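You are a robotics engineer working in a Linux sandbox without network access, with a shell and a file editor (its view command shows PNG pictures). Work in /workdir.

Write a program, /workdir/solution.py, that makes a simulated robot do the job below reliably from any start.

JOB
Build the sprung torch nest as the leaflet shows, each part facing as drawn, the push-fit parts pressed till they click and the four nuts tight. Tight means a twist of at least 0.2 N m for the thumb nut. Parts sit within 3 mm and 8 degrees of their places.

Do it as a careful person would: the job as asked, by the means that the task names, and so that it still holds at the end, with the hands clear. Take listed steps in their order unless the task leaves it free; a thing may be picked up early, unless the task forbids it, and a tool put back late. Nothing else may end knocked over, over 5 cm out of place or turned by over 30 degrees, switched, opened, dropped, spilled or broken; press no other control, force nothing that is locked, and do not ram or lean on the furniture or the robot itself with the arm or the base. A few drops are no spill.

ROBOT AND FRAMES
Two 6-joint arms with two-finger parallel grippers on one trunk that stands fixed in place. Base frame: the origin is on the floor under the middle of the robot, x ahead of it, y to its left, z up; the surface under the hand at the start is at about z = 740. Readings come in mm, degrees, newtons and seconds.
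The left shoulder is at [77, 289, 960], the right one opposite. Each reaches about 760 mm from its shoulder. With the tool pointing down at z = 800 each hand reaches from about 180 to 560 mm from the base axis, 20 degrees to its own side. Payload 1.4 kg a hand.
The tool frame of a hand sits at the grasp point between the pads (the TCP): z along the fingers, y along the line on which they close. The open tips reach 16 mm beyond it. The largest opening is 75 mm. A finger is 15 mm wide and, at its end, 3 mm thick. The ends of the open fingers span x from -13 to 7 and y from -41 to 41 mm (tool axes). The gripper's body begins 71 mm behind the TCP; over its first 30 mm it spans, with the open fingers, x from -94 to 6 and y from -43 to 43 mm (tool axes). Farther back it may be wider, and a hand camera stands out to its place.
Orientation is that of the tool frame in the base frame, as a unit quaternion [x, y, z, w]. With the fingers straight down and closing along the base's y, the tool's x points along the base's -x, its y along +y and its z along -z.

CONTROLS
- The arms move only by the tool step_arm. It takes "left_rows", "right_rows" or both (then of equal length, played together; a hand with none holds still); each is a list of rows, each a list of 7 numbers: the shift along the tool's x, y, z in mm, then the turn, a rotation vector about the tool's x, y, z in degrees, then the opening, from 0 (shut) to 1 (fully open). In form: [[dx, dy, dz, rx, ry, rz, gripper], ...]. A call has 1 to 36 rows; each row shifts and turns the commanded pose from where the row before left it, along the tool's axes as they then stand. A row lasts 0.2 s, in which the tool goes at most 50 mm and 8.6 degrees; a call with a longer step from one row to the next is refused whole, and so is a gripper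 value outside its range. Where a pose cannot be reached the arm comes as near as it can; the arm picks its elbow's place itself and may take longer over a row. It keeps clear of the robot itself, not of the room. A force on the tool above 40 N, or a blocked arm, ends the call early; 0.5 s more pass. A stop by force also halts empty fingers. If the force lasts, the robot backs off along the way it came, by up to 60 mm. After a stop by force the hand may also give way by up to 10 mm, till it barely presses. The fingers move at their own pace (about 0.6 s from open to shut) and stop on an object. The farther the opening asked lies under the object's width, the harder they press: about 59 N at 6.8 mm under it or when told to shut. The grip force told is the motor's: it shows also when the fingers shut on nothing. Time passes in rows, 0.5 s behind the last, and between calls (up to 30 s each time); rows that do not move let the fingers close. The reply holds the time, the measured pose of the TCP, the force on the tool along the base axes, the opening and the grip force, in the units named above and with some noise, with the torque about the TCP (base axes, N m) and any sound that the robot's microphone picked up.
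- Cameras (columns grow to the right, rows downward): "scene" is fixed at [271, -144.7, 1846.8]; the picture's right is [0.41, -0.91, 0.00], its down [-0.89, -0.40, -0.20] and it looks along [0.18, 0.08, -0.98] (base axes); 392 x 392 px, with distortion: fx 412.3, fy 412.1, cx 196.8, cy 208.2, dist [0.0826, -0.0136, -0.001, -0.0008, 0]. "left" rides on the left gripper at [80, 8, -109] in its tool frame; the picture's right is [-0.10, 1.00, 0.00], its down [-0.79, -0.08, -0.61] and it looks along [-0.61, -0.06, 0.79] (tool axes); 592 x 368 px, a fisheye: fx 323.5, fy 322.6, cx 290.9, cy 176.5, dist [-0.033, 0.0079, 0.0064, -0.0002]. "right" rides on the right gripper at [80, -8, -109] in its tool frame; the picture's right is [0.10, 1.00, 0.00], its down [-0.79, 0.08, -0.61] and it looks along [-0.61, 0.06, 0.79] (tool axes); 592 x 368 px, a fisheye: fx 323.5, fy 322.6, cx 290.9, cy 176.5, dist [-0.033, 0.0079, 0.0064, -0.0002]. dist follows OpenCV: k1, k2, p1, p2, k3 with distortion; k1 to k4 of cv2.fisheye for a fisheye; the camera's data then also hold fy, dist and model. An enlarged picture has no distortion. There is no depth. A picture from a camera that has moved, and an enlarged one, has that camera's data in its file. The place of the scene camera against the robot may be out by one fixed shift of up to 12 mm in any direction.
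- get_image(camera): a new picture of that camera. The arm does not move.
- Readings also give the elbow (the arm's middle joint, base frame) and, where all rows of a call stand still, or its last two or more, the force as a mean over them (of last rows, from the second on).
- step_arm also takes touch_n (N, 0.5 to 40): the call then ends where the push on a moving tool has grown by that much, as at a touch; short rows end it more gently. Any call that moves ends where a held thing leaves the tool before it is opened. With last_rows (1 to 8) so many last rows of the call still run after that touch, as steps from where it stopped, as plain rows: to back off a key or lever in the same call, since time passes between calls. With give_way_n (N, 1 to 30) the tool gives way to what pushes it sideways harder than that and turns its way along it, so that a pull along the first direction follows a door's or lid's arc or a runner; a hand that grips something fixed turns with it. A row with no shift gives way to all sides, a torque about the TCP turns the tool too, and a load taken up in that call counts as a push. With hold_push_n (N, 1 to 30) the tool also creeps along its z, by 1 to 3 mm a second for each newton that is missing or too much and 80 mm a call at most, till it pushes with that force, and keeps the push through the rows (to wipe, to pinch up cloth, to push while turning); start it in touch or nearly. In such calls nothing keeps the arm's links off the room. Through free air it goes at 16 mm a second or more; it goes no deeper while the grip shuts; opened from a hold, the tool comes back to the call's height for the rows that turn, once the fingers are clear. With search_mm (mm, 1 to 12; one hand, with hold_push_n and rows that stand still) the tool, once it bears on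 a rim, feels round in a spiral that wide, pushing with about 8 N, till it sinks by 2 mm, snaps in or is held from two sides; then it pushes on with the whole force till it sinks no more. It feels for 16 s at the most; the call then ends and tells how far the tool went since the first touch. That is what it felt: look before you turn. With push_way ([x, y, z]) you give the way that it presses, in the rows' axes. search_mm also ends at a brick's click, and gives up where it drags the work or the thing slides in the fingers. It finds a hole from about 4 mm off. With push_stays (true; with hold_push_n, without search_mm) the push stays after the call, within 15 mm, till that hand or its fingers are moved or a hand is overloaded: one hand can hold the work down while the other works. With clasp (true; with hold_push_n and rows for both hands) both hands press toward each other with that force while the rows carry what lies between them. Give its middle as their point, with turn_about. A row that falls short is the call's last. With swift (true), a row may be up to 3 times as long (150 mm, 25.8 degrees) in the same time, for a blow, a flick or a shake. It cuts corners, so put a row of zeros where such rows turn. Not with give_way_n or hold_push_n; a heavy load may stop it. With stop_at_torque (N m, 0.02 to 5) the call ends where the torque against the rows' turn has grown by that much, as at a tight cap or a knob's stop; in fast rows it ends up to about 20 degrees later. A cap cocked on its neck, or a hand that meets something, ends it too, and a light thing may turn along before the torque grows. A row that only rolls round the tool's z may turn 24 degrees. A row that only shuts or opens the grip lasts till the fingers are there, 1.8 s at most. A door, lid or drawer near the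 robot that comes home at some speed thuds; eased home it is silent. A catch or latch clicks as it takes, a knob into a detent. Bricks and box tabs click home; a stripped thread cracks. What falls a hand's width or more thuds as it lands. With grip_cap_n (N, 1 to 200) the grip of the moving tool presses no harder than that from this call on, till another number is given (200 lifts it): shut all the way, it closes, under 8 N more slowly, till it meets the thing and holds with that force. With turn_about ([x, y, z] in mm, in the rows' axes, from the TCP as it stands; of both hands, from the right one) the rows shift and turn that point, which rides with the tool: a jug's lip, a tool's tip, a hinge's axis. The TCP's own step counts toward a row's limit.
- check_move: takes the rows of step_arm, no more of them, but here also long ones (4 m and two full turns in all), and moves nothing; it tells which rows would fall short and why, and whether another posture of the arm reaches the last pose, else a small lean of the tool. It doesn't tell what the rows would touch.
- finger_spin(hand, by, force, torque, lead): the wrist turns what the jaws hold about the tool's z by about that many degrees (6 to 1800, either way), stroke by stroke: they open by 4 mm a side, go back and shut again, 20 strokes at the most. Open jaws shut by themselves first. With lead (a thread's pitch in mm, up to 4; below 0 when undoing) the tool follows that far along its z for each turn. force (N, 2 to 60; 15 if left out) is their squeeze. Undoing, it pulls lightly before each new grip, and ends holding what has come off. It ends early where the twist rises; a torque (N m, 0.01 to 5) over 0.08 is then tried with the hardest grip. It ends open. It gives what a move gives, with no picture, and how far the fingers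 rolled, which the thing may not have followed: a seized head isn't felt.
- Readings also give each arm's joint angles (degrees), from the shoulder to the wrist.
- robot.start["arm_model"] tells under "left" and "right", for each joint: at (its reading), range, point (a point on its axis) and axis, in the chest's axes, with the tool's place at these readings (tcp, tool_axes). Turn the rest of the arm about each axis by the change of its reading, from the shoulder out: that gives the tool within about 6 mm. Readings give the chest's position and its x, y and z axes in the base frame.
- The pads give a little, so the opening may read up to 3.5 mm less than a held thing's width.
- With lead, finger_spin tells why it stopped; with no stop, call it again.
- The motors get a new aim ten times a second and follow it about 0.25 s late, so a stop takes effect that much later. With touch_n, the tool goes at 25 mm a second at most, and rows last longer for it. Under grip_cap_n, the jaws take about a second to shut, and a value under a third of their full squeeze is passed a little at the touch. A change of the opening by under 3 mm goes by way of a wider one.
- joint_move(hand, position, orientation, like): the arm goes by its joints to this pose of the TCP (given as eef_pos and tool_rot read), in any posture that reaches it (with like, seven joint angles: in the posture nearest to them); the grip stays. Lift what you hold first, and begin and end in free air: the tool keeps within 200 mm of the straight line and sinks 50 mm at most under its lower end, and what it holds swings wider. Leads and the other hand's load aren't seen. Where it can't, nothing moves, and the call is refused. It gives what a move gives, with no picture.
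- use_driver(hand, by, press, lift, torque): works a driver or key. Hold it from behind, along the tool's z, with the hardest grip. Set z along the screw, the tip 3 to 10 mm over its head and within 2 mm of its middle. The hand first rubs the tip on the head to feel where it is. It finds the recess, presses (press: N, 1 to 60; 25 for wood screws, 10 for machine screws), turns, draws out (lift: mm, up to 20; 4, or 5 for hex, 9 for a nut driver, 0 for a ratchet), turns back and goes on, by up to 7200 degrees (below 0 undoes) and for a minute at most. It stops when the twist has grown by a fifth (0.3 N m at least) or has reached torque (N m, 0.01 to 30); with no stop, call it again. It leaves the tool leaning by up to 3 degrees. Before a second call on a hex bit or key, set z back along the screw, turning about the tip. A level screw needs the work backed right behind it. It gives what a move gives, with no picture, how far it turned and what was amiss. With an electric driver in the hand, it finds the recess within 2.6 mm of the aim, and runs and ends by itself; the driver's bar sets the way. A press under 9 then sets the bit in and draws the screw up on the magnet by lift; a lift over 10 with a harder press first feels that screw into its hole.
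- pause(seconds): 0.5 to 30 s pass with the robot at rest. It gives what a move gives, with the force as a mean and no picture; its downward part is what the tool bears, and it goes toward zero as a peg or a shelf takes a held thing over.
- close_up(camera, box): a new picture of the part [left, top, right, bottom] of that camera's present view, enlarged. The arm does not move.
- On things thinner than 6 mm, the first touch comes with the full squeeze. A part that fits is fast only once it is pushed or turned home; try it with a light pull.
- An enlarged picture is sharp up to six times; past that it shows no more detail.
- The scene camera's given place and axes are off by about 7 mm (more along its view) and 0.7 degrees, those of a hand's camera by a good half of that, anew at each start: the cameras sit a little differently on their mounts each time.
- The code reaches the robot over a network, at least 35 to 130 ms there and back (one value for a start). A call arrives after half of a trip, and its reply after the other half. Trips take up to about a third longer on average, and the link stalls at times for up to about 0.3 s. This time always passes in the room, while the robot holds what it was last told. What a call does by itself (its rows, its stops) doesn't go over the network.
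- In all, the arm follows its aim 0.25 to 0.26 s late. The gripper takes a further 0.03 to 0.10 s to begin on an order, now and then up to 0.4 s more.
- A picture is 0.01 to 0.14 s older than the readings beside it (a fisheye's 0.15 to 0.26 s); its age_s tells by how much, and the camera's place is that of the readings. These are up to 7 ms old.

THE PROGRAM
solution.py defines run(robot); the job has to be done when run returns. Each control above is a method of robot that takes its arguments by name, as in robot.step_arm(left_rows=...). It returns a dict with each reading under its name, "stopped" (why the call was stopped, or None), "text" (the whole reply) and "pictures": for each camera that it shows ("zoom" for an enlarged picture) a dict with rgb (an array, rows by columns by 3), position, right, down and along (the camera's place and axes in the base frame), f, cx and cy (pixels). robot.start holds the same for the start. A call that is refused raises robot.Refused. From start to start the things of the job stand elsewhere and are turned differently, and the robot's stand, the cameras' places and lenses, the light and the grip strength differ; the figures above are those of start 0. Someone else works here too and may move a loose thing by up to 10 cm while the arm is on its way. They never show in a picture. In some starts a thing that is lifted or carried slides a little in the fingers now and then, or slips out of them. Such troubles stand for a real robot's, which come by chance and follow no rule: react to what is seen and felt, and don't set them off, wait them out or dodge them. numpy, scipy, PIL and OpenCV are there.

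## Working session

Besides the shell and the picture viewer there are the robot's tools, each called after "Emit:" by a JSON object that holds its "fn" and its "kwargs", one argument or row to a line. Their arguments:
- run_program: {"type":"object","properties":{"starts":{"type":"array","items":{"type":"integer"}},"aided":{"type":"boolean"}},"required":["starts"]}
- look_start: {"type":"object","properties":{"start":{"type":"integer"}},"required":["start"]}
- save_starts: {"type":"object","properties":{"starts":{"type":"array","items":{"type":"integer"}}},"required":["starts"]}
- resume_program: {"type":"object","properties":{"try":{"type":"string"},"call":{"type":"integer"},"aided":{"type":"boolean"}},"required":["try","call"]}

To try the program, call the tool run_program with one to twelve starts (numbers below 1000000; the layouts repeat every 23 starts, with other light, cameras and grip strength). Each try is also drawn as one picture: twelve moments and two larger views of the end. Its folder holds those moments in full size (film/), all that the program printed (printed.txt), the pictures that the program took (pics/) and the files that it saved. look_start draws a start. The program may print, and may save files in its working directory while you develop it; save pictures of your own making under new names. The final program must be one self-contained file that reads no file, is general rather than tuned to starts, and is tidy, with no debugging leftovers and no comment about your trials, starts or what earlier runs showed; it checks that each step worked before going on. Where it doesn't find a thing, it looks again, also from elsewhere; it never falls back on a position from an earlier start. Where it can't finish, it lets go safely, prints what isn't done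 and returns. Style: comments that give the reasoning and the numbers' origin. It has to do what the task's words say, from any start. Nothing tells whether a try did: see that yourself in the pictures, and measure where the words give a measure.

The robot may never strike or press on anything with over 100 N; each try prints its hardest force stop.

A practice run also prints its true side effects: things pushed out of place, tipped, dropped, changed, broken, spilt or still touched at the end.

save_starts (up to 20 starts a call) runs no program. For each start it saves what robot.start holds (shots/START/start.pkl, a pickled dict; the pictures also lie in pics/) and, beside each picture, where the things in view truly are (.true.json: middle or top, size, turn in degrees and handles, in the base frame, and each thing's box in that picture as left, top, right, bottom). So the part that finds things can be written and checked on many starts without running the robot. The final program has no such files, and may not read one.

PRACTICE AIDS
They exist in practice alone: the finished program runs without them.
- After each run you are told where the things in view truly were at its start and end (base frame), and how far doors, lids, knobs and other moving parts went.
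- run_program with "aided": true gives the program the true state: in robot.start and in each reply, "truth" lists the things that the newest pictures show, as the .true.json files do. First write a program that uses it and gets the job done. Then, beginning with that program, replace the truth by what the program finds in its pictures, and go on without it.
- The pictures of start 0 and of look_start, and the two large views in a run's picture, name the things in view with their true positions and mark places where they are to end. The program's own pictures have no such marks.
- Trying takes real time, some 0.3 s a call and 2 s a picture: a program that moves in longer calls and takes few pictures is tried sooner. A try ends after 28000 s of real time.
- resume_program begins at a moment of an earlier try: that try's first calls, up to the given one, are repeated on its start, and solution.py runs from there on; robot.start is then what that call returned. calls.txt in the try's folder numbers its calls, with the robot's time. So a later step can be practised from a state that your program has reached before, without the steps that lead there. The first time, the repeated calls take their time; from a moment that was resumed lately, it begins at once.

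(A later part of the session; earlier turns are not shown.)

Emit:
{"fn": "run_program", "kwargs": {
  "starts": [12,13,14,15,16,17,18,19,20,21,22]
}}

```text
start 12: the program ran to its end; ended at 1594 s after 821 calls; force stops 0; side effects: none; picture: runs/044_start12/film.png
truly, at the start (base frame, mm): nest base middle [509.0, -42.0, 779.0], turned -97.0 degrees; die spring middle [563.0, 155.0, 755.0], turned -30.0 degrees; die spring middle [623.0, -82.0, 755.0], turned -176.0 degrees; die spring middle [503.0, 179.0, 755.0], turned -109.0 degrees; die spring middle [387.0, 1.0, 755.0], turned 50.0 degrees; nest plate middle [669.0, 128.0, 751.0], turned -89.0 degrees; guide bush middle [612.0, -24.0, 748.0], turned 141.0 degrees; guide bush middle [552.0, -304.0, 748.0], turned -98.0 degrees; guide bush middle [498.0, 111.0, 748.0], turned -123.0 degrees; guide bush middle [357.0, -282.0, 748.0], turned 24.0 degrees; limit switch middle [462.0, -217.0, 755.0], turned 179.0 degrees; stop buffer middle [393.0, 113.0, 753.0], turned 160.0 degrees; stop buffer middle [305.0, 196.0, 753.0], turned 113.0 degrees; thumb nut middle [497.0, -383.0, 747.0], turned 84.0 degrees; thumb nut middle [282.0, -77.0, 747.0], turned -56.0 degrees; thumb nut middle [659.0, -305.0, 747.0], turned -162.0 degrees
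truly, at the end (base frame, mm): nest base middle [509.0, -42.0, 779.0], turned -97.0 degrees; die spring middle [486.0, 48.0, 773.0], turned -47.0 degrees; die spring middle [532.0, -131.0, 773.0], turned 167.0 degrees; die spring middle [463.0, -123.0, 773.0], turned 33.0 degrees; nest plate middle [508.0, -42.0, 798.0], turned -98.0 degrees; guide bush middle [553.0, 39.0, 796.0], turned 106.0 degrees; guide bush middle [463.0, -123.0, 796.0], turned -77.0 degrees; guide bush middle [486.0, 48.0, 796.0], turned -132.0 degrees; thumb nut middle [531.0, -131.0, 811.0], turned -166.0 degrees; thumb nut middle [486.0, 48.0, 811.0], turned -71.0 degrees; thumb nut middle [464.0, -123.0, 811.0], turned -141.0 degrees; thumb nut middle [849.0, -397.0, 747.0], turned 7.0 degrees; sensor unit middle [440.0, -338.0, 749.0], turned -63.0 degrees; nest ring middle [647.0, -186.0, 749.0], turned 168.0 degrees; holder tube middle [332.0, -343.0, 796.0], turned 138.0 degrees; sealing washer middle [490.0, 405.0, 744.0], turned -90.0 degrees

start 13: the program ran to its end; ended at 939 s after 465 calls; force stops 0; side effects: none; picture: runs/044_start13/film.png
truly, at the start (base frame, mm): nest base middle [546.0, -63.0, 779.0], turned -91.0 degrees; die spring middle [328.0, 17.0, 755.0], turned 90.0 degrees; die spring middle [647.0, -101.0, 755.0], turned 142.0 degrees; die spring middle [416.0, 59.0, 755.0], turned 47.0 degrees; die spring middle [377.0, 2.0, 755.0], turned 108.0 degrees; nest plate middle [591.0, 154.0, 751.0], turned 1.0 degrees; guide bush middle [439.0, -21.0, 748.0], turned 87.0 degrees; guide bush middle [598.0, -201.0, 748.0], turned -174.0 degrees; guide bush middle [456.0, -209.0, 748.0], turned 21.0 degrees; guide bush middle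 [691.0, -195.0, 748.0], turned 160.0 degrees; limit switch middle [383.0, -184.0, 755.0], turned 85.0 degrees; stop buffer middle [443.0, 173.0, 753.0], turned 54.0 degrees; stop buffer middle [416.0, 238.0, 753.0], turned 107.0 degrees; thumb nut middle [581.0, -347.0, 747.0], turned 60.0 degrees; thumb nut middle [512.0, -296.0, 747.0], turned -25.0 degrees; thumb nut middle [426.0, -106.0, 747.0], turned 136.0 degrees
truly, at the end (base frame, mm): nest base middle [546.0, -63.0, 779.0], turned -91.0 degrees; die spring middle [583.0, 22.0, 773.0], turned 109.0 degrees; die spring middle [511.0, -148.0, 773.0], turned 131.0 degrees; die spring middle [514.0, 24.0, 773.0], turned 46.0 degrees; die spring middle [578.0, -150.0, 773.0], turned 88.0 degrees; nest plate middle [599.0, 160.0, 751.0], turned 18.0 degrees; guide bush middle [439.0, -21.0, 748.0], turned 87.0 degrees; guide bush middle [598.0, -201.0, 748.0], turned -174.0 degrees; guide bush middle [456.0, -209.0, 748.0], turned 21.0 degrees; guide bush middle [431.0, -325.0, 748.0], turned 134.0 degrees; limit switch middle [546.0, -63.0, 773.0], turned -91.0 degrees; stop buffer middle [548.0, -11.0, 771.0], turned 33.0 degrees; stop buffer middle [545.0, -115.0, 771.0], turned -16.0 degrees; thumb nut middle [581.0, -347.0, 747.0], turned 60.0 degrees; thumb nut middle [512.0, -296.0, 747.0], turned -25.0 degrees; thumb nut middle [426.0, -106.0, 747.0], turned 136.0 degrees

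start 14: the program ran to its end; ended at 91 s after 40 calls; force stops 0; side effects: none; picture: runs/044_start14/film.png
truly, at the start (base frame, mm): nest base middle [550.0, -55.0, 779.0], turned -90.0 degrees; die spring middle [460.0, 139.0, 755.0], turned 97.0 degrees; die spring middle [434.0, 4.0, 755.0], turned 48.0 degrees; die spring middle [454.0, 265.0, 755.0], turned -81.0 degrees; die spring middle [488.0, 203.0, 755.0], turned 136.0 degrees; nest plate middle [664.0, 177.0, 751.0], turned -96.0 degrees; guide bush middle [675.0, -149.0, 748.0], turned 58.0 degrees; guide bush middle [689.0, -238.0, 748.0], turned -42.0 degrees; guide bush middle [475.0, -331.0, 748.0], turned -103.0 degrees; guide bush middle [418.0, -130.0, 748.0], turned -29.0 degrees; limit switch middle [703.0, -1.0, 755.0], turned -59.0 degrees; stop buffer middle [391.0, 213.0, 753.0], turned 155.0 degrees; stop buffer middle [547.0, 208.0, 753.0], turned -128.0 degrees; thumb nut middle [611.0, -294.0, 747.0], turned -112.0 degrees; thumb nut middle [487.0, -274.0, 747.0], turned 70.0 degrees; thumb nut middle [562.0, -286.0, 747.0], turned 163.0 degrees
truly, at the end (base frame, mm): nest base middle [550.0, -55.0, 779.0], turned -90.0 degrees; die spring middle [460.0, 139.0, 755.0], turned 97.0 degrees; die spring middle [434.0, 4.0, 755.0], turned 48.0 degrees; die spring middle [454.0, 265.0, 755.0], turned -81.0 degrees; die spring middle [488.0, 203.0, 755.0], turned 136.0 degrees; nest plate middle [664.0, 177.0, 751.0], turned -96.0 degrees; guide bush middle [675.0, -149.0, 748.0], turned 58.0 degrees; guide bush middle [689.0, -238.0, 748.0], turned -42.0 degrees; guide bush middle [475.0, -331.0, 748.0], turned -103.0 degrees; guide bush middle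 [418.0, -130.0, 748.0], turned -29.0 degrees; limit switch middle [703.0, -1.0, 755.0], turned -59.0 degrees; stop buffer middle [391.0, 213.0, 753.0], turned 155.0 degrees; stop buffer middle [547.0, 208.0, 753.0], turned -128.0 degrees; thumb nut middle [611.0, -294.0, 747.0], turned -112.0 degrees; thumb nut middle [487.0, -274.0, 747.0], turned 70.0 degrees; thumb nut middle [562.0, -286.0, 747.0], turned 163.0 degrees

start 15: the program ran to its end; ended at 2342 s after 1279 calls; force stops 0; side effects: none; picture: runs/044_start15/film.png
truly, at the start (base frame, mm): nest base middle [550.0, -105.0, 779.0], turned -90.0 degrees; die spring middle [482.0, 138.0, 755.0], turned 144.0 degrees; die spring middle [375.0, 78.0, 755.0], turned 91.0 degrees; die spring middle [640.0, -46.0, 755.0], turned 126.0 degrees; die spring middle [568.0, 44.0, 755.0], turned 147.0 degrees; nest plate middle [650.0, 120.0, 751.0], turned -90.0 degrees; guide bush middle [418.0, -393.0, 748.0], turned 168.0 degrees; guide bush middle [676.0, -437.0, 748.0], turned 69.0 degrees; guide bush middle [519.0, -374.0, 748.0], turned 91.0 degrees; guide bush middle [368.0, -91.0, 748.0], turned -155.0 degrees; limit switch middle [529.0, -303.0, 755.0], turned 164.0 degrees; stop buffer middle [339.0, -33.0, 753.0], turned 80.0 degrees; stop buffer middle [523.0, 261.0, 753.0], turned -163.0 degrees; thumb nut middle [458.0, -28.0, 747.0], turned -22.0 degrees; thumb nut middle [471.0, -433.0, 747.0], turned 24.0 degrees; thumb nut middle [351.0, -276.0, 747.0], turned 34.0 degrees
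truly, at the end (base frame, mm): nest base middle [550.0, -105.0, 779.0], turned -90.0 degrees; die spring middle [515.0, -19.0, 773.0], turned 123.0 degrees; die spring middle [584.0, -19.0, 773.0], turned 127.0 degrees; die spring middle [516.0, -191.0, 773.0], turned 96.0 degrees; nest plate middle [550.0, -105.0, 798.0], turned -90.0 degrees; guide bush middle [584.0, -191.0, 796.0], turned -155.0 degrees; guide bush middle [584.0, -19.0, 796.0], turned 136.0 degrees; guide bush middle [516.0, -191.0, 796.0], turned 109.0 degrees; guide bush middle [516.0, -19.0, 796.0], turned -158.0 degrees; stop buffer middle [550.0, -157.0, 771.0], turned 47.0 degrees; thumb nut middle [516.0, -19.0, 811.0], turned -64.0 degrees; thumb nut middle [584.0, -19.0, 811.0], turned 86.0 degrees; thumb nut middle [584.0, -191.0, 811.0], turned 45.0 degrees; thumb nut middle [516.0, -191.0, 811.0], turned 27.0 degrees; sensor unit middle [545.0, -105.0, 805.0], turned -89.0 degrees; nest ring middle [550.0, -157.0, 805.0], turned 40.0 degrees

start 16: the program ran to its end; ended at 927 s after 477 calls; force stops 0; side effects: none; picture: runs/044_start16/film.png
truly, at the start (base frame, mm): nest base middle [593.0, -102.0, 779.0], turned 10.0 degrees; die spring middle [424.0, 126.0, 755.0], turned 89.0 degrees; die spring middle [445.0, -43.0, 755.0], turned -130.0 degrees; die spring middle [420.0, -114.0, 755.0], turned -11.0 degrees; die spring middle [340.0, 52.0, 755.0], turned 166.0 degrees; nest plate middle [596.0, 99.0, 751.0], turned -80.0 degrees; guide bush middle [466.0, 24.0, 748.0], turned -116.0 degrees; guide bush middle [482.0, -385.0, 748.0], turned -85.0 degrees; guide bush middle [409.0, -220.0, 748.0], turned 101.0 degrees; guide bush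 middle [345.0, -92.0, 748.0], turned 68.0 degrees; limit switch middle [516.0, -274.0, 755.0], turned -20.0 degrees; stop buffer middle [425.0, 84.0, 753.0], turned 58.0 degrees; stop buffer middle [444.0, 175.0, 753.0], turned -91.0 degrees; thumb nut middle [543.0, -344.0, 747.0], turned -99.0 degrees; thumb nut middle [649.0, -386.0, 747.0], turned -7.0 degrees; thumb nut middle [485.0, -211.0, 747.0], turned -179.0 degrees
truly, at the end (base frame, mm): nest base middle [593.0, -102.0, 779.0], turned 10.0 degrees; die spring middle [503.0, -83.0, 773.0], turned 59.0 degrees; die spring middle [684.0, -121.0, 773.0], turned -141.0 degrees; die spring middle [514.0, -150.0, 773.0], turned -22.0 degrees; die spring middle [673.0, -54.0, 773.0], turned 134.0 degrees; nest plate middle [299.0, 58.0, 751.0], turned 90.0 degrees; guide bush middle [466.0, 24.0, 748.0], turned -116.0 degrees; guide bush middle [482.0, -385.0, 748.0], turned -85.0 degrees; guide bush middle [409.0, -220.0, 748.0], turned 101.0 degrees; guide bush middle [345.0, -92.0, 748.0], turned 68.0 degrees; limit switch middle [593.0, -102.0, 773.0], turned 9.0 degrees; stop buffer middle [542.0, -111.0, 771.0], turned 46.0 degrees; stop buffer middle [645.0, -93.0, 771.0], turned -152.0 degrees; thumb nut middle [543.0, -344.0, 747.0], turned -99.0 degrees; thumb nut middle [649.0, -386.0, 747.0], turned -7.0 degrees; thumb nut middle [485.0, -211.0, 747.0], turned -179.0 degrees

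start 17: the program ran to its end; ended at 1319 s after 648 calls; force stops 0; side effects: none; picture: runs/044_start17/film.png
truly, at the start (base frame, mm): nest base middle [650.0, -75.0, 779.0], turned -94.0 degrees; die spring middle [313.0, 171.0, 755.0], turned 94.0 degrees; die spring middle [462.0, 204.0, 755.0], turned 140.0 degrees; die spring middle [477.0, 310.0, 755.0], turned 144.0 degrees; die spring middle [508.0, -79.0, 755.0], turned 137.0 degrees; nest plate middle [642.0, 217.0, 751.0], turned -93.0 degrees; guide bush middle [534.0, -147.0, 748.0], turned 96.0 degrees; guide bush middle [375.0, -326.0, 748.0], turned 70.0 degrees; guide bush middle [397.0, -241.0, 748.0], turned -83.0 degrees; guide bush middle [425.0, 44.0, 748.0], turned 124.0 degrees; limit switch middle [559.0, 10.0, 755.0], turned 178.0 degrees; stop buffer middle [325.0, 231.0, 753.0], turned -51.0 degrees; stop buffer middle [379.0, 83.0, 753.0], turned -110.0 degrees; thumb nut middle [508.0, -284.0, 747.0], turned -64.0 degrees; thumb nut middle [771.0, -311.0, 747.0], turned 60.0 degrees; thumb nut middle [463.0, -221.0, 747.0], turned -35.0 degrees
truly, at the end (base frame, mm): nest base middle [650.0, -75.0, 779.0], turned -94.0 degrees; die spring middle [623.0, 13.0, 773.0], turned 20.0 degrees; die spring middle [678.0, -164.0, 773.0], turned 54.0 degrees; die spring middle [690.0, 8.0, 773.0], turned 42.0 degrees; die spring middle [610.0, -158.0, 773.0], turned 56.0 degrees; nest plate middle [544.0, 35.0, 761.0], turned -70.0 degrees; guide bush middle [530.0, -149.0, 748.0], turned 97.0 degrees; guide bush middle [375.0, -326.0, 748.0], turned 70.0 degrees; guide bush middle [397.0, -241.0, 748.0], turned -83.0 degrees; guide bush middle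 [425.0, 44.0, 748.0], turned 124.0 degrees; limit switch middle [650.0, -75.0, 773.0], turned -94.0 degrees; stop buffer middle [646.0, -127.0, 771.0], turned -107.0 degrees; stop buffer middle [653.0, -23.0, 771.0], turned -137.0 degrees; thumb nut middle [508.0, -284.0, 747.0], turned -64.0 degrees; thumb nut middle [771.0, -311.0, 747.0], turned 60.0 degrees; thumb nut middle [463.0, -221.0, 747.0], turned -35.0 degrees

start 18: the program ran to its end; ended at 2310 s after 1211 calls; force stops 0; side effects: none; picture: runs/044_start18/film.png
truly, at the start (base frame, mm): nest base middle [503.0, -163.0, 779.0], turned -93.0 degrees; die spring middle [365.0, -12.0, 755.0], turned 125.0 degrees; die spring middle [646.0, -178.0, 755.0], turned 110.0 degrees; die spring middle [408.0, 141.0, 755.0], turned -10.0 degrees; die spring middle [542.0, 62.0, 755.0], turned -24.0 degrees; nest plate middle [659.0, 97.0, 751.0], turned -91.0 degrees; guide bush middle [583.0, -405.0, 748.0], turned -111.0 degrees; guide bush middle [742.0, -496.0, 748.0], turned -48.0 degrees; guide bush middle [481.0, -348.0, 748.0], turned -64.0 degrees; guide bush middle [386.0, -444.0, 748.0], turned 135.0 degrees; limit switch middle [328.0, -140.0, 755.0], turned 119.0 degrees; stop buffer middle [495.0, 119.0, 753.0], turned 87.0 degrees; stop buffer middle [563.0, 221.0, 753.0], turned -110.0 degrees; thumb nut middle [477.0, -421.0, 747.0], turned -118.0 degrees; thumb nut middle [393.0, -188.0, 747.0], turned -20.0 degrees; thumb nut middle [390.0, -82.0, 747.0], turned 29.0 degrees
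truly, at the end (base frame, mm): nest base middle [503.0, -163.0, 779.0], turned -93.0 degrees; die spring middle [473.0, -76.0, 773.0], turned 113.0 degrees; die spring middle [465.0, -248.0, 773.0], turned 107.0 degrees; die spring middle [541.0, -79.0, 773.0], turned -32.0 degrees; nest plate middle [503.0, -163.0, 798.0], turned -93.0 degrees; guide bush middle [465.0, -247.0, 796.0], turned -106.0 degrees; guide bush middle [473.0, -75.0, 796.0], turned -29.0 degrees; guide bush middle [533.0, -250.0, 796.0], turned -119.0 degrees; thumb nut middle [541.0, -79.0, 811.0], turned -71.0 degrees; thumb nut middle [465.0, -247.0, 811.0], turned -85.0 degrees; thumb nut middle [473.0, -75.0, 811.0], turned -26.0 degrees; thumb nut middle [533.0, -250.0, 811.0], turned 15.0 degrees; sensor unit middle [498.0, -163.0, 805.0], turned -92.0 degrees; nest ring middle [500.0, -215.0, 805.0], turned -72.0 degrees; holder tube middle [505.0, -111.0, 852.0], turned -92.0 degrees; switch button middle [460.0, 355.0, 747.0], turned -90.0 degrees

start 19: the program ran to its end; ended at 327 s after 168 calls; force stops 0; side effects: none; picture: runs/044_start19/film.png
truly, at the start (base frame, mm): nest base middle [601.0, -25.0, 779.0], turned 172.0 degrees; die spring middle [352.0, 267.0, 755.0], turned -172.0 degrees; die spring middle [547.0, 201.0, 755.0], turned 109.0 degrees; die spring middle [416.0, -247.0, 755.0], turned 72.0 degrees; die spring middle [481.0, 162.0, 755.0], turned -27.0 degrees; nest plate middle [650.0, 170.0, 751.0], turned -90.0 degrees; guide bush middle [697.0, -376.0, 748.0], turned 16.0 degrees; guide bush middle [329.0, -365.0, 748.0], turned -36.0 degrees; guide bush middle [429.0, 48.0, 748.0], turned 38.0 degrees; guide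 bush middle [475.0, -246.0, 748.0], turned 102.0 degrees; limit switch middle [498.0, 312.0, 755.0], turned 167.0 degrees; stop buffer middle [737.0, 200.0, 753.0], turned -75.0 degrees; stop buffer middle [358.0, 206.0, 753.0], turned -176.0 degrees; thumb nut middle [787.0, -351.0, 747.0], turned -174.0 degrees; thumb nut middle [416.0, -118.0, 747.0], turned 74.0 degrees; thumb nut middle [422.0, -38.0, 747.0], turned -179.0 degrees
truly, at the end (base frame, mm): nest base middle [601.0, -25.0, 779.0], turned 172.0 degrees; die spring middle [352.0, 267.0, 755.0], turned -172.0 degrees; die spring middle [547.0, 201.0, 755.0], turned 109.0 degrees; die spring middle [416.0, -247.0, 755.0], turned 72.0 degrees; die spring middle [481.0, 162.0, 755.0], turned -27.0 degrees; nest plate middle [650.0, 170.0, 751.0], turned -90.0 degrees; guide bush middle [697.0, -376.0, 748.0], turned 16.0 degrees; guide bush middle [329.0, -365.0, 748.0], turned -36.0 degrees; guide bush middle [429.0, 48.0, 748.0], turned 38.0 degrees; guide bush middle [475.0, -246.0, 748.0], turned 102.0 degrees; limit switch middle [601.0, -25.0, 773.0], turned 171.0 degrees; stop buffer middle [784.0, 222.0, 753.0], turned -76.0 degrees; stop buffer middle [652.0, -32.0, 771.0], turned 135.0 degrees; thumb nut middle [416.0, -118.0, 747.0], turned 74.0 degrees; thumb nut middle [422.0, -38.0, 747.0], turned -179.0 degrees; thumb nut middle [435.0, -291.0, 747.0], turned 163.0 degrees

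start 20: the program ran to its end; ended at 2122 s after 1127 calls; force stops 0; side effects: none; picture: runs/044_start20/film.png
truly, at the start (base frame, mm): nest base middle [550.0, -55.0, 779.0], turned -90.0 degrees; die spring middle [636.0, -154.0, 755.0], turned -157.0 degrees; die spring middle [510.0, 304.0, 755.0], turned -39.0 degrees; die spring middle [469.0, 155.0, 755.0], turned -37.0 degrees; die spring middle [460.0, 296.0, 755.0], turned 124.0 degrees; nest plate middle [651.0, 215.0, 751.0], turned -89.0 degrees; guide bush middle [452.0, -315.0, 748.0], turned 68.0 degrees; guide bush middle [612.0, -204.0, 748.0], turned -107.0 degrees; guide bush middle [499.0, -352.0, 748.0], turned 173.0 degrees; guide bush middle [452.0, -383.0, 748.0], turned -138.0 degrees; limit switch middle [445.0, -66.0, 755.0], turned -96.0 degrees; stop buffer middle [492.0, 218.0, 753.0], turned -83.0 degrees; stop buffer middle [463.0, 107.0, 753.0], turned 155.0 degrees; thumb nut middle [580.0, -349.0, 747.0], turned 135.0 degrees; thumb nut middle [549.0, -237.0, 747.0], turned 29.0 degrees; thumb nut middle [696.0, -129.0, 747.0], turned -123.0 degrees
truly, at the end (base frame, mm): nest base middle [550.0, -55.0, 779.0], turned -90.0 degrees; die spring middle [585.0, 31.0, 773.0], turned 174.0 degrees; die spring middle [516.0, 31.0, 773.0], turned -47.0 degrees; die spring middle [515.0, -142.0, 773.0], turned -24.0 degrees; nest plate middle [549.0, -55.0, 798.0], turned -90.0 degrees; guide bush middle [515.0, -141.0, 796.0], turned 94.0 degrees; guide bush middle [516.0, 31.0, 796.0], turned -120.0 degrees; guide bush middle [583.0, -141.0, 796.0], turned -177.0 degrees; guide bush middle [584.0, 31.0, 796.0], turned -29.0 degrees; stop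 buffer middle [550.0, -3.0, 771.0], turned 134.0 degrees; thumb nut middle [584.0, 31.0, 811.0], turned -175.0 degrees; thumb nut middle [516.0, -141.0, 811.0], turned -35.0 degrees; thumb nut middle [584.0, -141.0, 811.0], turned -135.0 degrees; thumb nut middle [516.0, 31.0, 811.0], turned 91.0 degrees; sensor unit middle [545.0, -55.0, 805.0], turned -90.0 degrees; nest ring middle [549.0, -107.0, 805.0], turned -76.0 degrees

start 21: the program ran to its end; ended at 694 s after 289 calls; force stops 0; side effects: none; picture: runs/044_start21/film.png
truly, at the start (base frame, mm): nest base middle [611.0, -65.0, 779.0], turned -53.0 degrees; die spring middle [377.0, 78.0, 755.0], turned -162.0 degrees; die spring middle [493.0, 251.0, 755.0], turned -5.0 degrees; die spring middle [477.0, 21.0, 755.0], turned 158.0 degrees; die spring middle [430.0, -3.0, 755.0], turned 121.0 degrees; nest plate middle [662.0, 192.0, 751.0], turned -84.0 degrees; guide bush middle [550.0, -386.0, 748.0], turned -99.0 degrees; guide bush middle [467.0, -172.0, 748.0], turned 33.0 degrees; guide bush middle [641.0, -409.0, 748.0], turned -34.0 degrees; guide bush middle [572.0, -335.0, 748.0], turned 72.0 degrees; limit switch middle [520.0, 148.0, 755.0], turned 154.0 degrees; stop buffer middle [332.0, 61.0, 753.0], turned -107.0 degrees; stop buffer middle [361.0, 214.0, 753.0], turned -79.0 degrees; thumb nut middle [444.0, -221.0, 747.0], turned 85.0 degrees; thumb nut middle [372.0, -254.0, 747.0], turned 52.0 degrees; thumb nut middle [635.0, -327.0, 747.0], turned 154.0 degrees
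truly, at the end (base frame, mm): nest base middle [611.0, -65.0, 779.0], turned -53.0 degrees; die spring middle [377.0, 78.0, 755.0], turned -162.0 degrees; die spring middle [493.0, 251.0, 755.0], turned -5.0 degrees; die spring middle [477.0, 21.0, 755.0], turned 158.0 degrees; die spring middle [430.0, -3.0, 755.0], turned 121.0 degrees; nest plate middle [662.0, 192.0, 751.0], turned -84.0 degrees; guide bush middle [550.0, -386.0, 748.0], turned -99.0 degrees; guide bush middle [467.0, -172.0, 748.0], turned 33.0 degrees; guide bush middle [641.0, -409.0, 748.0], turned -34.0 degrees; guide bush middle [572.0, -335.0, 748.0], turned 72.0 degrees; limit switch middle [520.0, 147.0, 755.0], turned 154.0 degrees; stop buffer middle [332.0, 61.0, 753.0], turned -107.0 degrees; stop buffer middle [361.0, 214.0, 753.0], turned -79.0 degrees; thumb nut middle [444.0, -221.0, 747.0], turned 85.0 degrees; thumb nut middle [372.0, -254.0, 747.0], turned 52.0 degrees; thumb nut middle [635.0, -327.0, 747.0], turned 154.0 degrees

start 22: the program ran to its end; ended at 2231 s after 1161 calls; force stops 0; side effects: none; picture: runs/044_start22/film.png
truly, at the start (base frame, mm): nest base middle [550.0, -55.0, 779.0], turned -90.0 degrees; die spring middle [562.0, 165.0, 755.0], turned -41.0 degrees; die spring middle [549.0, 218.0, 755.0], turned -92.0 degrees; die spring middle [677.0, -75.0, 755.0], turned -36.0 degrees; die spring middle [364.0, 113.0, 755.0], turned -69.0 degrees; nest plate middle [668.0, 211.0, 751.0], turned -90.0 degrees; guide bush middle [456.0, 22.0, 748.0], turned -79.0 degrees; guide bush middle [633.0, 64.0, 748.0], turned -170.0 degrees; guide bush middle [385.0, -90.0, 748.0], turned 32.0 degrees; guide bush middle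 [458.0, -203.0, 748.0], turned -64.0 degrees; limit switch middle [503.0, 142.0, 755.0], turned -27.0 degrees; stop buffer middle [401.0, 71.0, 753.0], turned 151.0 degrees; stop buffer middle [366.0, 246.0, 753.0], turned -99.0 degrees; thumb nut middle [365.0, -369.0, 747.0], turned 2.0 degrees; thumb nut middle [697.0, -371.0, 747.0], turned 94.0 degrees; thumb nut middle [520.0, -224.0, 747.0], turned -109.0 degrees
truly, at the end (base frame, mm): nest base middle [549.0, -55.0, 779.0], turned -90.0 degrees; die spring middle [515.0, 31.0, 773.0], turned -51.0 degrees; die spring middle [584.0, 30.0, 773.0], turned -56.0 degrees; nest plate middle [549.0, -55.0, 798.0], turned -90.0 degrees; guide bush middle [516.0, 31.0, 796.0], turned -74.0 degrees; guide bush middle [584.0, 30.0, 796.0], turned -165.0 degrees; guide bush middle [583.0, -141.0, 796.0], turned 21.0 degrees; guide bush middle [515.0, -141.0, 796.0], turned -47.0 degrees; stop buffer middle [550.0, -3.0, 771.0], turned 131.0 degrees; thumb nut middle [584.0, 31.0, 811.0], turned 115.0 degrees; thumb nut middle [583.0, -141.0, 811.0], turned 150.0 degrees; thumb nut middle [516.0, 31.0, 811.0], turned -149.0 degrees; thumb nut middle [515.0, -141.0, 811.0], turned 0.0 degrees; sensor unit middle [545.0, -55.0, 805.0], turned -90.0 degrees; nest ring middle [549.0, -107.0, 805.0], turned -10.0 degrees; holder tube middle [550.0, -3.0, 852.0], turned -92.0 degrees
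```

```bash
cd /workdir; for s in 12 13 14 15 16 17 18 19 20 21 22; do echo "== $s"; grep -n "Trouble\|END\|Error\|Traceback" runs/044_start$s/out.txt | cut -c1-190 | uniq -f1 | head -16; done
```

```text
== 12
542:Trouble with the thumb nut: the thumb nut is not where it should be
551:Trouble with the thumb nut: no hand can bring the thumb nut to its place
557:Traceback (most recent call last):
562:    raise Trouble(f"many tries did not fit the {kind.name}")
563:core.Trouble: many tries did not fit the thumb nut
564:[821 1594s r2965 c168] END ['thumb nut', 'sensor', 'ring', 'tube']
== 13
175:Trouble with the plate: the fingers closed on 52 mm, not on the plate
235:Trouble with the plate: the fingers closed on 51 mm, not on the plate
277:Traceback (most recent call last):
282:    raise Trouble(f"many tries did not fit the {kind.name}")
283:core.Trouble: many tries did not fit the plate
284:[465 940s r1309 c183] END ['plate', 'guide bush', 'guide bush', 'guide bush', 'guide bush', 'thumb nut', 'thumb nut', 'thumb nut', 'thumb nut', 'sensor', 'ring', 'tube']
== 14
22:Trouble with the limit switch: no hand can bring the limit switch to its place
29:Traceback (most recent call last):
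34:    raise Trouble(f"many tries did not fit the {kind.name}")
35:core.Trouble: many tries did not fit the limit switch
36:[40 91s r179 c30] END ['limit switch', 'stop buffer', 'stop buffer', 'red spring', 'red spring', 'blue spring', 'blue spring', 'plate', 'guide bush', 'guide bush', 'guide bush', 'guide bu
== 15
41:Trouble with the limit switch: the nest is not where it was
85:Trouble with the stop buffer: the stop buffer is not where it should be
869:[1279 2342s r4413 c275] END []
== 16
161:Trouble with the plate: the fingers closed on 51 mm, not on the plate
174:Trouble with the plate: the fingers closed on 52 mm, not on the plate
198:Trouble with the plate: the fingers closed on 51 mm, not on the plate
211:Trouble with the plate: the fingers closed on 52 mm, not on the plate
231:Trouble with the plate: the fingers closed on 51 mm, not on the plate
244:Trouble with the plate: the fingers closed on 52 mm, not on the plate
276:Traceback (most recent call last):
281:    raise Trouble(f"many tries did not fit the {kind.name}")
282:core.Trouble: many tries did not fit the plate
283:[477 927s r1304 c155] END ['plate', 'guide bush', 'guide bush', 'guide bush', 'guide bush', 'thumb nut', 'thumb nut', 'thumb nut', 'thumb nut', 'sensor', 'ring', 'tube']
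== 17
63:Trouble with the stop buffer: the stop buffer is not as it was between the fingers
116:Trouble with the stop buffer: stopped in row 21 (right hand): the arm was blocked; the commanded pose is now the measured one
133:Trouble with the stop buffer: the right arm fell short
217:Trouble with the blue spring: the fingers do not come to the blue spring
313:Trouble with the plate: the fingers do not come to the plate
325:Trouble with the plate: stopped in row 24 (right hand): the held thing left the tool; the commanded pose is now the measured one
336:Trouble with the plate: the plate is not where it should be
388:Traceback (most recent call last):
393:    raise Trouble(f"many tries did not fit the {kind.name}")
394:core.Trouble: many tries did not fit the plate
395:[648 1319s r1715 c219] END ['plate', 'guide bush', 'guide bush', 'guide bush', 'guide bush', 'thumb nut', 'thumb nut', 'thumb nut', 'thumb nut', 'sensor', 'ring', 'tube']
== 18
178:Trouble with the plate: the plate is not where it should be
272:Trouble with the guide bush: the guide bush is not where it should be
807:[1211 2310s r4218 c254] END []
== 19
105:Trouble with the stop buffer: the fingers do not come to the stop buffer
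106:Trouble with the stop buffer: no hand can bring the stop buffer to its place
112:Traceback (most recent call last):
117:    raise Trouble(f"many tries did not fit the {kind.name}")
118:core.Trouble: many tries did not fit the stop buffer
119:[168 327s r469 c71] END ['stop buffer', 'red spring', 'red spring', 'blue spring', 'blue spring', 'plate', 'guide bush', 'guide bush', 'guide bush', 'guide bush', 'thumb nut', 'thumb nut
== 20
783:[1127 2122s r4053 c250] END []
== 21
23:Trouble with the limit switch: the limit switch is not where it should be
128:Traceback (most recent call last):
133:    raise Trouble(f"many tries did not fit the {kind.name}")
134:core.Trouble: many tries did not fit the limit switch
135:[289 694s r884 c160] END ['limit switch', 'stop buffer', 'stop buffer', 'red spring', 'red spring', 'blue spring', 'blue spring', 'plate', 'guide bush', 'guide bush', 'guide bush', 'guid
== 22
794:[1161 2231s r4281 c249] END []
```

```bash
cd /workdir; echo == 12; sed -n '1,20p' runs/044_start12/out.txt | cut -c1-420; sed -n '536,556p' runs/044_start12/out.txt | cut -c1-330; echo == 14; sed -n '1,23p' runs/044_start14/out.txt | grep "stock\|way\|Trouble" | cut -c1-600
```

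```text
== 12
[22 38s r70 c8] first fits [0.7783521709994417, 0.8446122370596895]
[22 38s r72 c9]   base left 0.75 4
[22 38s r73 c9]   base left 0.73 7
[22 38s r75 c10]   base left 0.75 2
[22 38s r76 c10]   base left 0.72 7
[22 38s r77 c11]   base right 0.79 2
[22 38s r79 c11]   base right 0.85 6
[22 38s r79 c11] front [1.4, np.float32(2.2740824)]
[22 38s r102 c17] tube [(0.73, 0.8, array([ 328., -340.])), (0.28, 0.57, array([ 816., -420.])), (0.48, 0.54, array([740., -60.])), (0.22, 0.44, array([ 552., -432.])), (0.23, 0.44, array([ 684., -432.])), (0.22, 0.43, array([ 588., -432.])), (0.22, 0.41, array([ 744., -428.])), (0.32, 0.4, array([ 452., -432.])), (0.39, 0.38, array([752., 136.])), (0.24, 0.38, array([ 220., -424.])), (0.35, 0.37, array([732.,  16.])
[22 38s r103 c17] ring [(0.86, 0.88, array([ 648., -184.]))]
[22 38s r105 c18] sensor [(0.63, 0.88, array([ 448., -336.]))]
[22 38s r106 c18] limit switch [(0.56, 0.71, array([ 460., -212.]))]
[22 38s r107 c18] stop buffer [(0.74, 0.66, array([392., 112.])), (0.63, 0.59, array([304., 196.]))]
[22 38s r107 c18] red spring [(0.95, 0.87, array([504., 180.])), (0.94, 0.87, array([560., 156.]))]
[22 38s r108 c19] blue spring [(0.83, 0.67, array([624., -80.])), (0.85, 0.66, array([388.,   0.])), (0.6, 0.55, array([484., 392.]))]
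[22 38s r108 c19] thumb nut [(0.6, 0.53, array([ 496., -380.])), (0.63, 0.52, array([ 656., -300.])), (0.57, 0.49, array([280., -80.])), (0.46, 0.42, array([ 760., -356.]))]
[22 38s r113 c20] guide bush [(0.77, 0.85, array([ 552., -304.])), (0.79, 0.82, array([612., -20.])), (0.73, 0.82, array([ 356., -280.])), (0.79, 0.79, array([500., 112.])), (0.5, 0.6, array([732., 120.])), (0.42, 0.47, array([ 744., -272.])), (0.5, 0.45, array([ 828., -420.])), (0.4, 0.41, array([ 736., -132.])), (0.42, 0.38, array([ 736., -152.])), (0.39, 0.38, array([736., -28.])), (0.39, 0.31, array([ 208., -408.
[22 38s r113 c20] stock [('plate', array([668.6, 128.1])), ('tube', array([ 328., -340.])), ('ring', array([ 648., -184.])), ('sensor', array([ 448., -336.])), ('limit switch', array([ 460., -212.])), ('stop buffer', array([392., 112.])), ('stop buffer', array([304., 196.])), ('red spring', array([504., 180.])), ('red spring', array([560., 156.])), ('blue spring', array([388.,   0.])), ('blue spring', array([624., -8
[22 38s r118 c23]   way thumb nut [ 760. -356.] 4.8 6.6 thumb nut 6.6
[22 38s r121 c25] leg limit switch right last (456,-213) h10 t25 q[ 12  34 101  22   0   3] (507,-43) h33 t25 q[29 51 63 42 -3 -2]
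[767 1482s r2845 c148]   twist 0.57 15 64.4 24.7 [3.9, -0.3, 1.8] [0.15, 0.03, 0.57]
[773 1488s r2856 c149] sight 0.72 [-0.2 -0.1 -0.  -0.  -0.1 -0. ]
[773 1488s r2856 c149]   surprise 0 [ 0. -0.  0. -0. -0. -0.]
[773 1488s r2856 c150] examine thumb nut 0.88 [ 0.1 -0.  -0.1 -0.1  0.2 -0. ]
[773 1488s r2863 c156] leg thumb nut right [375.   0.] (751,-354) h-10 t53 q[-4 84 17 27  4  5] (368,-6) h40 t53 q[ 44  35 124 -31   2   4]
[775 1501s r2875 c157] locate thumb nut [0.29 0.27 0.21] [ 20.58 -19.26  11.59] z 11.6 yaw 0 lean 2.2
Trouble with the thumb nut: the thumb nut is not where it should be
[805 1557s r2928 c159] nest 0.73 [ 2.   0.1 -1.7 -0.1 -0.3 -0.3]
[805 1557s r2934 c164] tube [(0.76, 0.78, array([ 328., -340.])), (0.35, 0.52, array([736.,  16.])), (0.26, 0.51, array([ 780., -428.])), (0.37, 0.5, array([736., -52.])), (0.22, 0.49, array([ 688., -428.])), (0.22, 0.45, array([ 476., -432.])), (0.23, 0.43, array([ 532., -436.])), (0.22, 0.42, array([ 584., -432.])), (0.31, 0.4
[805 1557s r2934 c165] ring [(0.91, 0.9, array([ 648., -184.]))]
[805 1557s r2935 c165] sensor [(0.61, 0.86, array([ 448., -336.]))]
[805 1557s r2935 c166] thumb nut [(0.37, 0.21, array([ 832., -388.]))]
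[805 1557s r2935 c166] stock [('plate', array([0., 0.])), ('limit switch', array([0., 0.])), ('stop buffer', array([-52.,   0.])), ('stop buffer', array([52.,  0.])), ('red spring', array([-86.,  34.])), ('red spring', array([-86., -34.])), ('blue spring', array([ 86., -34.])), ('blue spring', array([86., 34.])), ('thumb nut', a
[805 1557s r2936 c167]   way thumb nut [ 832. -388.] inf inf thumb nut inf
[807 1570s r2945 c168] locate thumb nut [0.98 0.98 0.98] [18.91 -8.3  -0.29] z -0.3 yaw 0 lean 0.4
Trouble with the thumb nut: no hand can bring the thumb nut to its place
Trouble with the thumb nut: no hand can bring the thumb nut to its place
Trouble with the thumb nut: no hand can bring the thumb nut to its place
Trouble with the thumb nut: no hand can bring the thumb nut to its place
Trouble with the thumb nut: no hand can bring the thumb nut to its place
Trouble with the thumb nut: no hand can bring the thumb nut to its place
== 14
[22 36s r96 c19] stock [('plate', array([676.89, 172.07])), ('tube', array([664., -72.])), ('ring', array([ 336., -236.])), ('sensor', array([ 652., -380.])), ('limit switch', array([712.,   0.])), ('stop buffer', array([560., 204.])), ('stop buffer', array([404., 208.])), ('red spring', array([468., 264.])), ('red spring', array([472., 136.])), ('blue spring', array([448.,   0.])), ('blue spring', array([508., 204.])), ('thumb nut', array([ 624., -296.])), ('thumb nut', array([ 452., -212.])), ('thumb nut', array([ 496., -272.])), ('thumb nut', array([ 572., -288.])), ('guide bush', array([ 4
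[22 36s r100 c20]   way limit switch [712.   0.] 8.4 inf limit switch inf
Trouble with the limit switch: no hand can bring the limit switch to its place
Trouble with the limit switch: no hand can bring the limit switch to its place
```

```bash
cd /workdir; echo == 13; sed -n '160,240p' runs/044_start13/out.txt | grep -v "spring \[\|bush \[\|nut \[\|sensor \[\|ring \[\|tube \[\|stock" | cut -c1-210 | head -50; echo == 16;  sed -n '138,176p' runs/044_start16/out.txt | grep -v "spring \[\|bush \[\|nut \[\|sensor \[\|ring \[\|tube \[\|stock" | cut -c1-210
```

```text
== 13
[196 386s r605 c69]   peck
[201 398s r623 c70] in hand blue spring 0.96 [-0.   0.  -0.   0.  -0.1  0. ]
[201 398s r624 c71] sight 0.71 [ 0.2 -0.3 -0.8 -0.1 -0.   0.1]
[201 398s r624 c71]   surprise 1 [-0.  0. -0. -0. -0.  0.]
[201 398s r624 c71]   seen [-1.3 -1.2 37.9 -1.3  1.7 -0.5] clear -22.4 []
[202 402s r631 c71]   down [-1.  -1.4 -0.4 -0.4  0.5 -0. ] [2.4, 1.9, 8.0] []
[208 407s r640 c72] sight 0.64 [ 0.8  0.9  1.   0.3 -0.2 -0.4]
[208 407s r640 c72]   surprise 7 [ 0.  0.  0.  0. -0. -0.]
[208 407s r640 c73] examine blue spring 0.71 [-0.2 -0.1 -0.2 -0.3  0.2 -0. ]
[208 407s r642 c74] leg plate left [300.  25.] (579,158) h1 t18 q[-16  63  42  53  -5 -14] (298,26) h-40 t18 q[-51  29 106  23  -3  -8]
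[211 418s r652 c75] locate plate [0.74] [ 1.27 -3.06 -2.17] z -2.2 yaw 1 lean 0.4
[215 424s r657 c75] in hand plate 0.68 [1.  0.4 0.1 0.2 0.3 0.1]
[215 424s r657 c75]   at grasp [ 0.8 -0.4  1.1  0.1 -0.2 -0.2] [-0.38 -0.4  -1.31]
[217 426s r661 c75]   width 51.7 (np.float64(47.0), np.float64(47.0))
Trouble with the plate: the fingers closed on 52 mm, not on the plate
[241 467s r713 c76] nest 0.78 [ 1.8  1.2  0.2  0.1 -0.  -0.1]
[241 467s r731 c91] leg plate left [300. -25.] (575,158) h0 t40 q[-19  47  81   8 -12 -13] (305,-21) h-140 t40 q[-43  45  81  55  40 101]
[244 490s r748 c91] locate plate [0.69] [ 0.31 -2.02 -1.38] z -1.4 yaw 1 lean 0.4
[248 496s r755 c92] in hand plate 0.59 [-0.1  0.6 -0.3  0.4  0.3  0. ]
[248 496s r755 c92]   at grasp [ 0.1 -2.  -0.4  0.2 -0.4  0.1] [-2.04 -0.32  0.29]
[250 499s r758 c92]   width 51.5 (np.float64(47.0), np.float64(47.0))
Trouble with the plate: the fingers closed on 52 mm, not on the plate
[274 539s r803 c93] nest 0.79 [-1.8 -2.3 -1.2  0.  -0.1  0.4]
[274 539s r823 c109] leg plate left [300.  25.] (580,159) h0 t18 q[-16  63  41  53  -5 -13] (298,26) h-40 t18 q[-51  29 106  23  -3  -8]
[277 562s r841 c109] locate plate [0.72] [-0.13 -3.06 -2.57] z -2.6 yaw 1 lean 0.5
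[281 568s r847 c109] in hand plate 0.67 [ 1.5  0.3  0.5  0.1  0.2 -0. ]
[281 568s r847 c109]   at grasp [ 1.9 -0.1 -1.5  0.1  0.1 -0.1] [-0.09 -2.3   0.82]
[284 570s r851 c109] in hand plate 0.7 [-0.1  0.1  0.3  0.2  0.3 -0. ]
[284 570s r851 c109]   at grasp [ 2.6  0.1  3.9  0.1 -0.4 -0.2] [ 0.1  -1.17 -4.53]
[286 573s r854 c109]   width 51.7 (np.float64(47.0), np.float64(47.0))
Trouble with the plate: the fingers closed on 52 mm, not on the plate
[310 613s r902 c110] nest 0.8 [ 2.   1.2 -0.7  0.1 -0.2 -0.3]
[310 613s r913 c122] leg plate left [300. -25.] (575,160) h0 t40 q[-18  47  82   8 -12 -12] (305,-21) h-140 t40 q[-43  45  81  55  40 101]
[313 632s r929 c122] locate plate [0.69] [ 0.22 -2.45 -1.38] z -1.4 yaw 1 lean 0.4
[317 637s r935 c122] in hand plate 0.58 [-0.1  0.  -0.2  0.3  0.3  0. ]
[317 637s r935 c122]   at grasp [ 4.4  0.9  0.1 -0.2  0.5  0.1] [ 0.96 -3.43 -3.  ]
[320 640s r940 c123] in hand plate 0.59 [ 0.2  0.3  0.   0.2  0.4 -0. ]
[320 640s r940 c123]   at grasp [ 0.3 -0.3  1.   0.1 -0.4 -0.2] [-0.33  0.46 -0.93]
[322 644s r943 c123]   width 51.5 (np.float64(47.0), np.float64(47.0))
Trouble with the plate: the fingers closed on 52 mm, not on the plate
[346 683s r988 c124] nest 0.8 [-0.7 -0.2 -0.   0.1 -0.1 -0. ]
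[346 683s r1002 c137] leg plate left [300. -25.] (577,161) h0 t30 q[-17  52  67  28  -8 -13] (304,-22) h-140 t30 q[-48  42  84  51  30  95]
[349 704s r1018 c137] locate plate [0.75] [-0.04 -3.6  -1.59] z -1.6 yaw 0 lean 0.4
[353 710s r1024 c138] in hand plate 0.64 [ 0.1  1.8 -0.4  0.2  0.3  0.1]
[353 710s r1024 c138]   at grasp [ 0.1 -2.1 -2.6  0.2 -0.3 -0.2] [-2.18 -1.31  2.27]
[356 712s r1027 c138] in hand plate 0.65 [-0.1  0.4  0.6 -0.   0.3  0.2]
[356 712s r1027 c138]   at grasp [-3.2 -2.9  0.6  0.6 -0.6 -0.5] [-3.02  3.15  1.15]
[359 715s r1031 c138] in hand plate 0.66 [ 0.1 -0.7 -0.4  0.2  0.2  0.1]
[359 715s r1031 c138]   at grasp [-0.3 -0.8  0.1  0.1 -0.1 -0.1] [-0.79  0.29  0.04]
[361 718s r1034 c138]   width 51.2 (np.float64(47.0), np.float64(47.0))
== 16
[165 305s r527 c58]   seen [ 0.7  0.3 70.8  0.1  0.2  0.3] clear 10.5 []
[165 305s r527 c58]   peck
[170 317s r546 c58] in hand blue spring 0.97 [-0.  0.  0. -0. -0. -0.]
[170 317s r547 c60] sight 0.86 [-0.3 -0.5 -1.8 -0.3 -0.5  0.1]
[170 317s r548 c60]   surprise 11 [ 0.1  0.1 -0.4 -0.1 -0.2 -0.1]
[170 317s r548 c60]   seen [-1.1 -1.2 35.2 -1.5  2.   0.2] clear -25.1 []
[171 321s r553 c60]   down [-1.   0.7 -0.4 -0.3  0.1  0.2] [5.2, 3.1, 6.8] []
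[177 326s r562 c61] sight 0.72 [ 1.3 -0.2  1.6  0.5  0.1  0.7]
[177 326s r562 c61]   surprise 17 [ 0.1 -0.1  0.1  0.   0.   0.1]
[177 326s r562 c61] examine blue spring 0.68 [ 0.   0.3 -0.1 -0.3  0.   0. ]
[177 326s r564 c63] leg plate left [300.  75.] (592,92) h10 t30 q[-24  63  45  44 -17 -29] (302,79) h-120 t30 q[-35  28 110  37  29  86]
[180 338s r574 c63] locate plate [0.75] [-0.64 -1.69  3.  ] z 3.0 yaw -80 lean 0.2
[184 343s r580 c63] in hand plate 0.8 [-1.2  0.8 -0.3 -0.1  0.3  0.2]
[184 343s r580 c63]   at grasp [-0.4 -2.1 -0.7  0.2 -0.2 -0.1] [-2.16  0.07  0.81]
[186 347s r583 c63]   width 33.0 (np.float64(33.4), np.float64(33.4))
[190 359s r598 c64] in hand plate 0.7 [ 0.1 -0.3 -1.7 -0.3  0.4  0.3]
[191 361s r600 c64]   put down [ 0.4 -1.3  2.7  0.2  0.1  0.4]
[193 363s r602 c65] leg plate right last (304,74) h150 t30 q[ 50  54  61  72 -32 -98] (589,-109) h10 t30 q[20 57 46 48  3 13]
[196 377s r612 c65] locate plate [0.76] [-0.53  5.99  0.3 ] z 0.3 yaw 150 lean 0.7
[200 382s r617 c65] in hand plate 0.66 [-0.4  0.4 -0.4 -0.5 -0.6  0. ]
[200 382s r617 c65]   at grasp [ 0.8 -0.1 -1.1  0.1 -0.1  0.2] [-0.11 -1.22  0.54]
[202 385s r620 c65]   width 51.2 (np.float64(47.0), np.float64(47.0))
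Trouble with the plate: the fingers closed on 51 mm, not on the plate
[226 429s r669 c67] nest 0.8 [ 0.6  0.3  3.5 -0.5  0.1 -0.2]
[226 429s r685 c80] leg plate right last (304,77) h150 t30 q[ 51  55  60  72 -32 -98] (589,-109) h9 t30 q[20 58 46 48  3 13]
[228 449s r702 c80] locate plate [0.77] [-0.24  1.94  0.06] z 0.1 yaw 150 lean 0.7
[232 454s r709 c80] in hand plate 0.67 [-0.3  0.2 -0.  -0.4 -0.6 -0.1]
[232 454s r709 c80]   at grasp [-0.4  0.1  0.8 -0.1 -0.2  0. ] [ 0.15  0.79 -0.49]
[234 456s r712 c80]   width 51.5 (np.float64(47.0), np.float64(47.0))
Trouble with the plate: the fingers closed on 52 mm, not on the plate
[258 500s r763 c81] nest 0.8 [ 0.3 -0.7  3.2 -0.4 -0.1  0.1]
```

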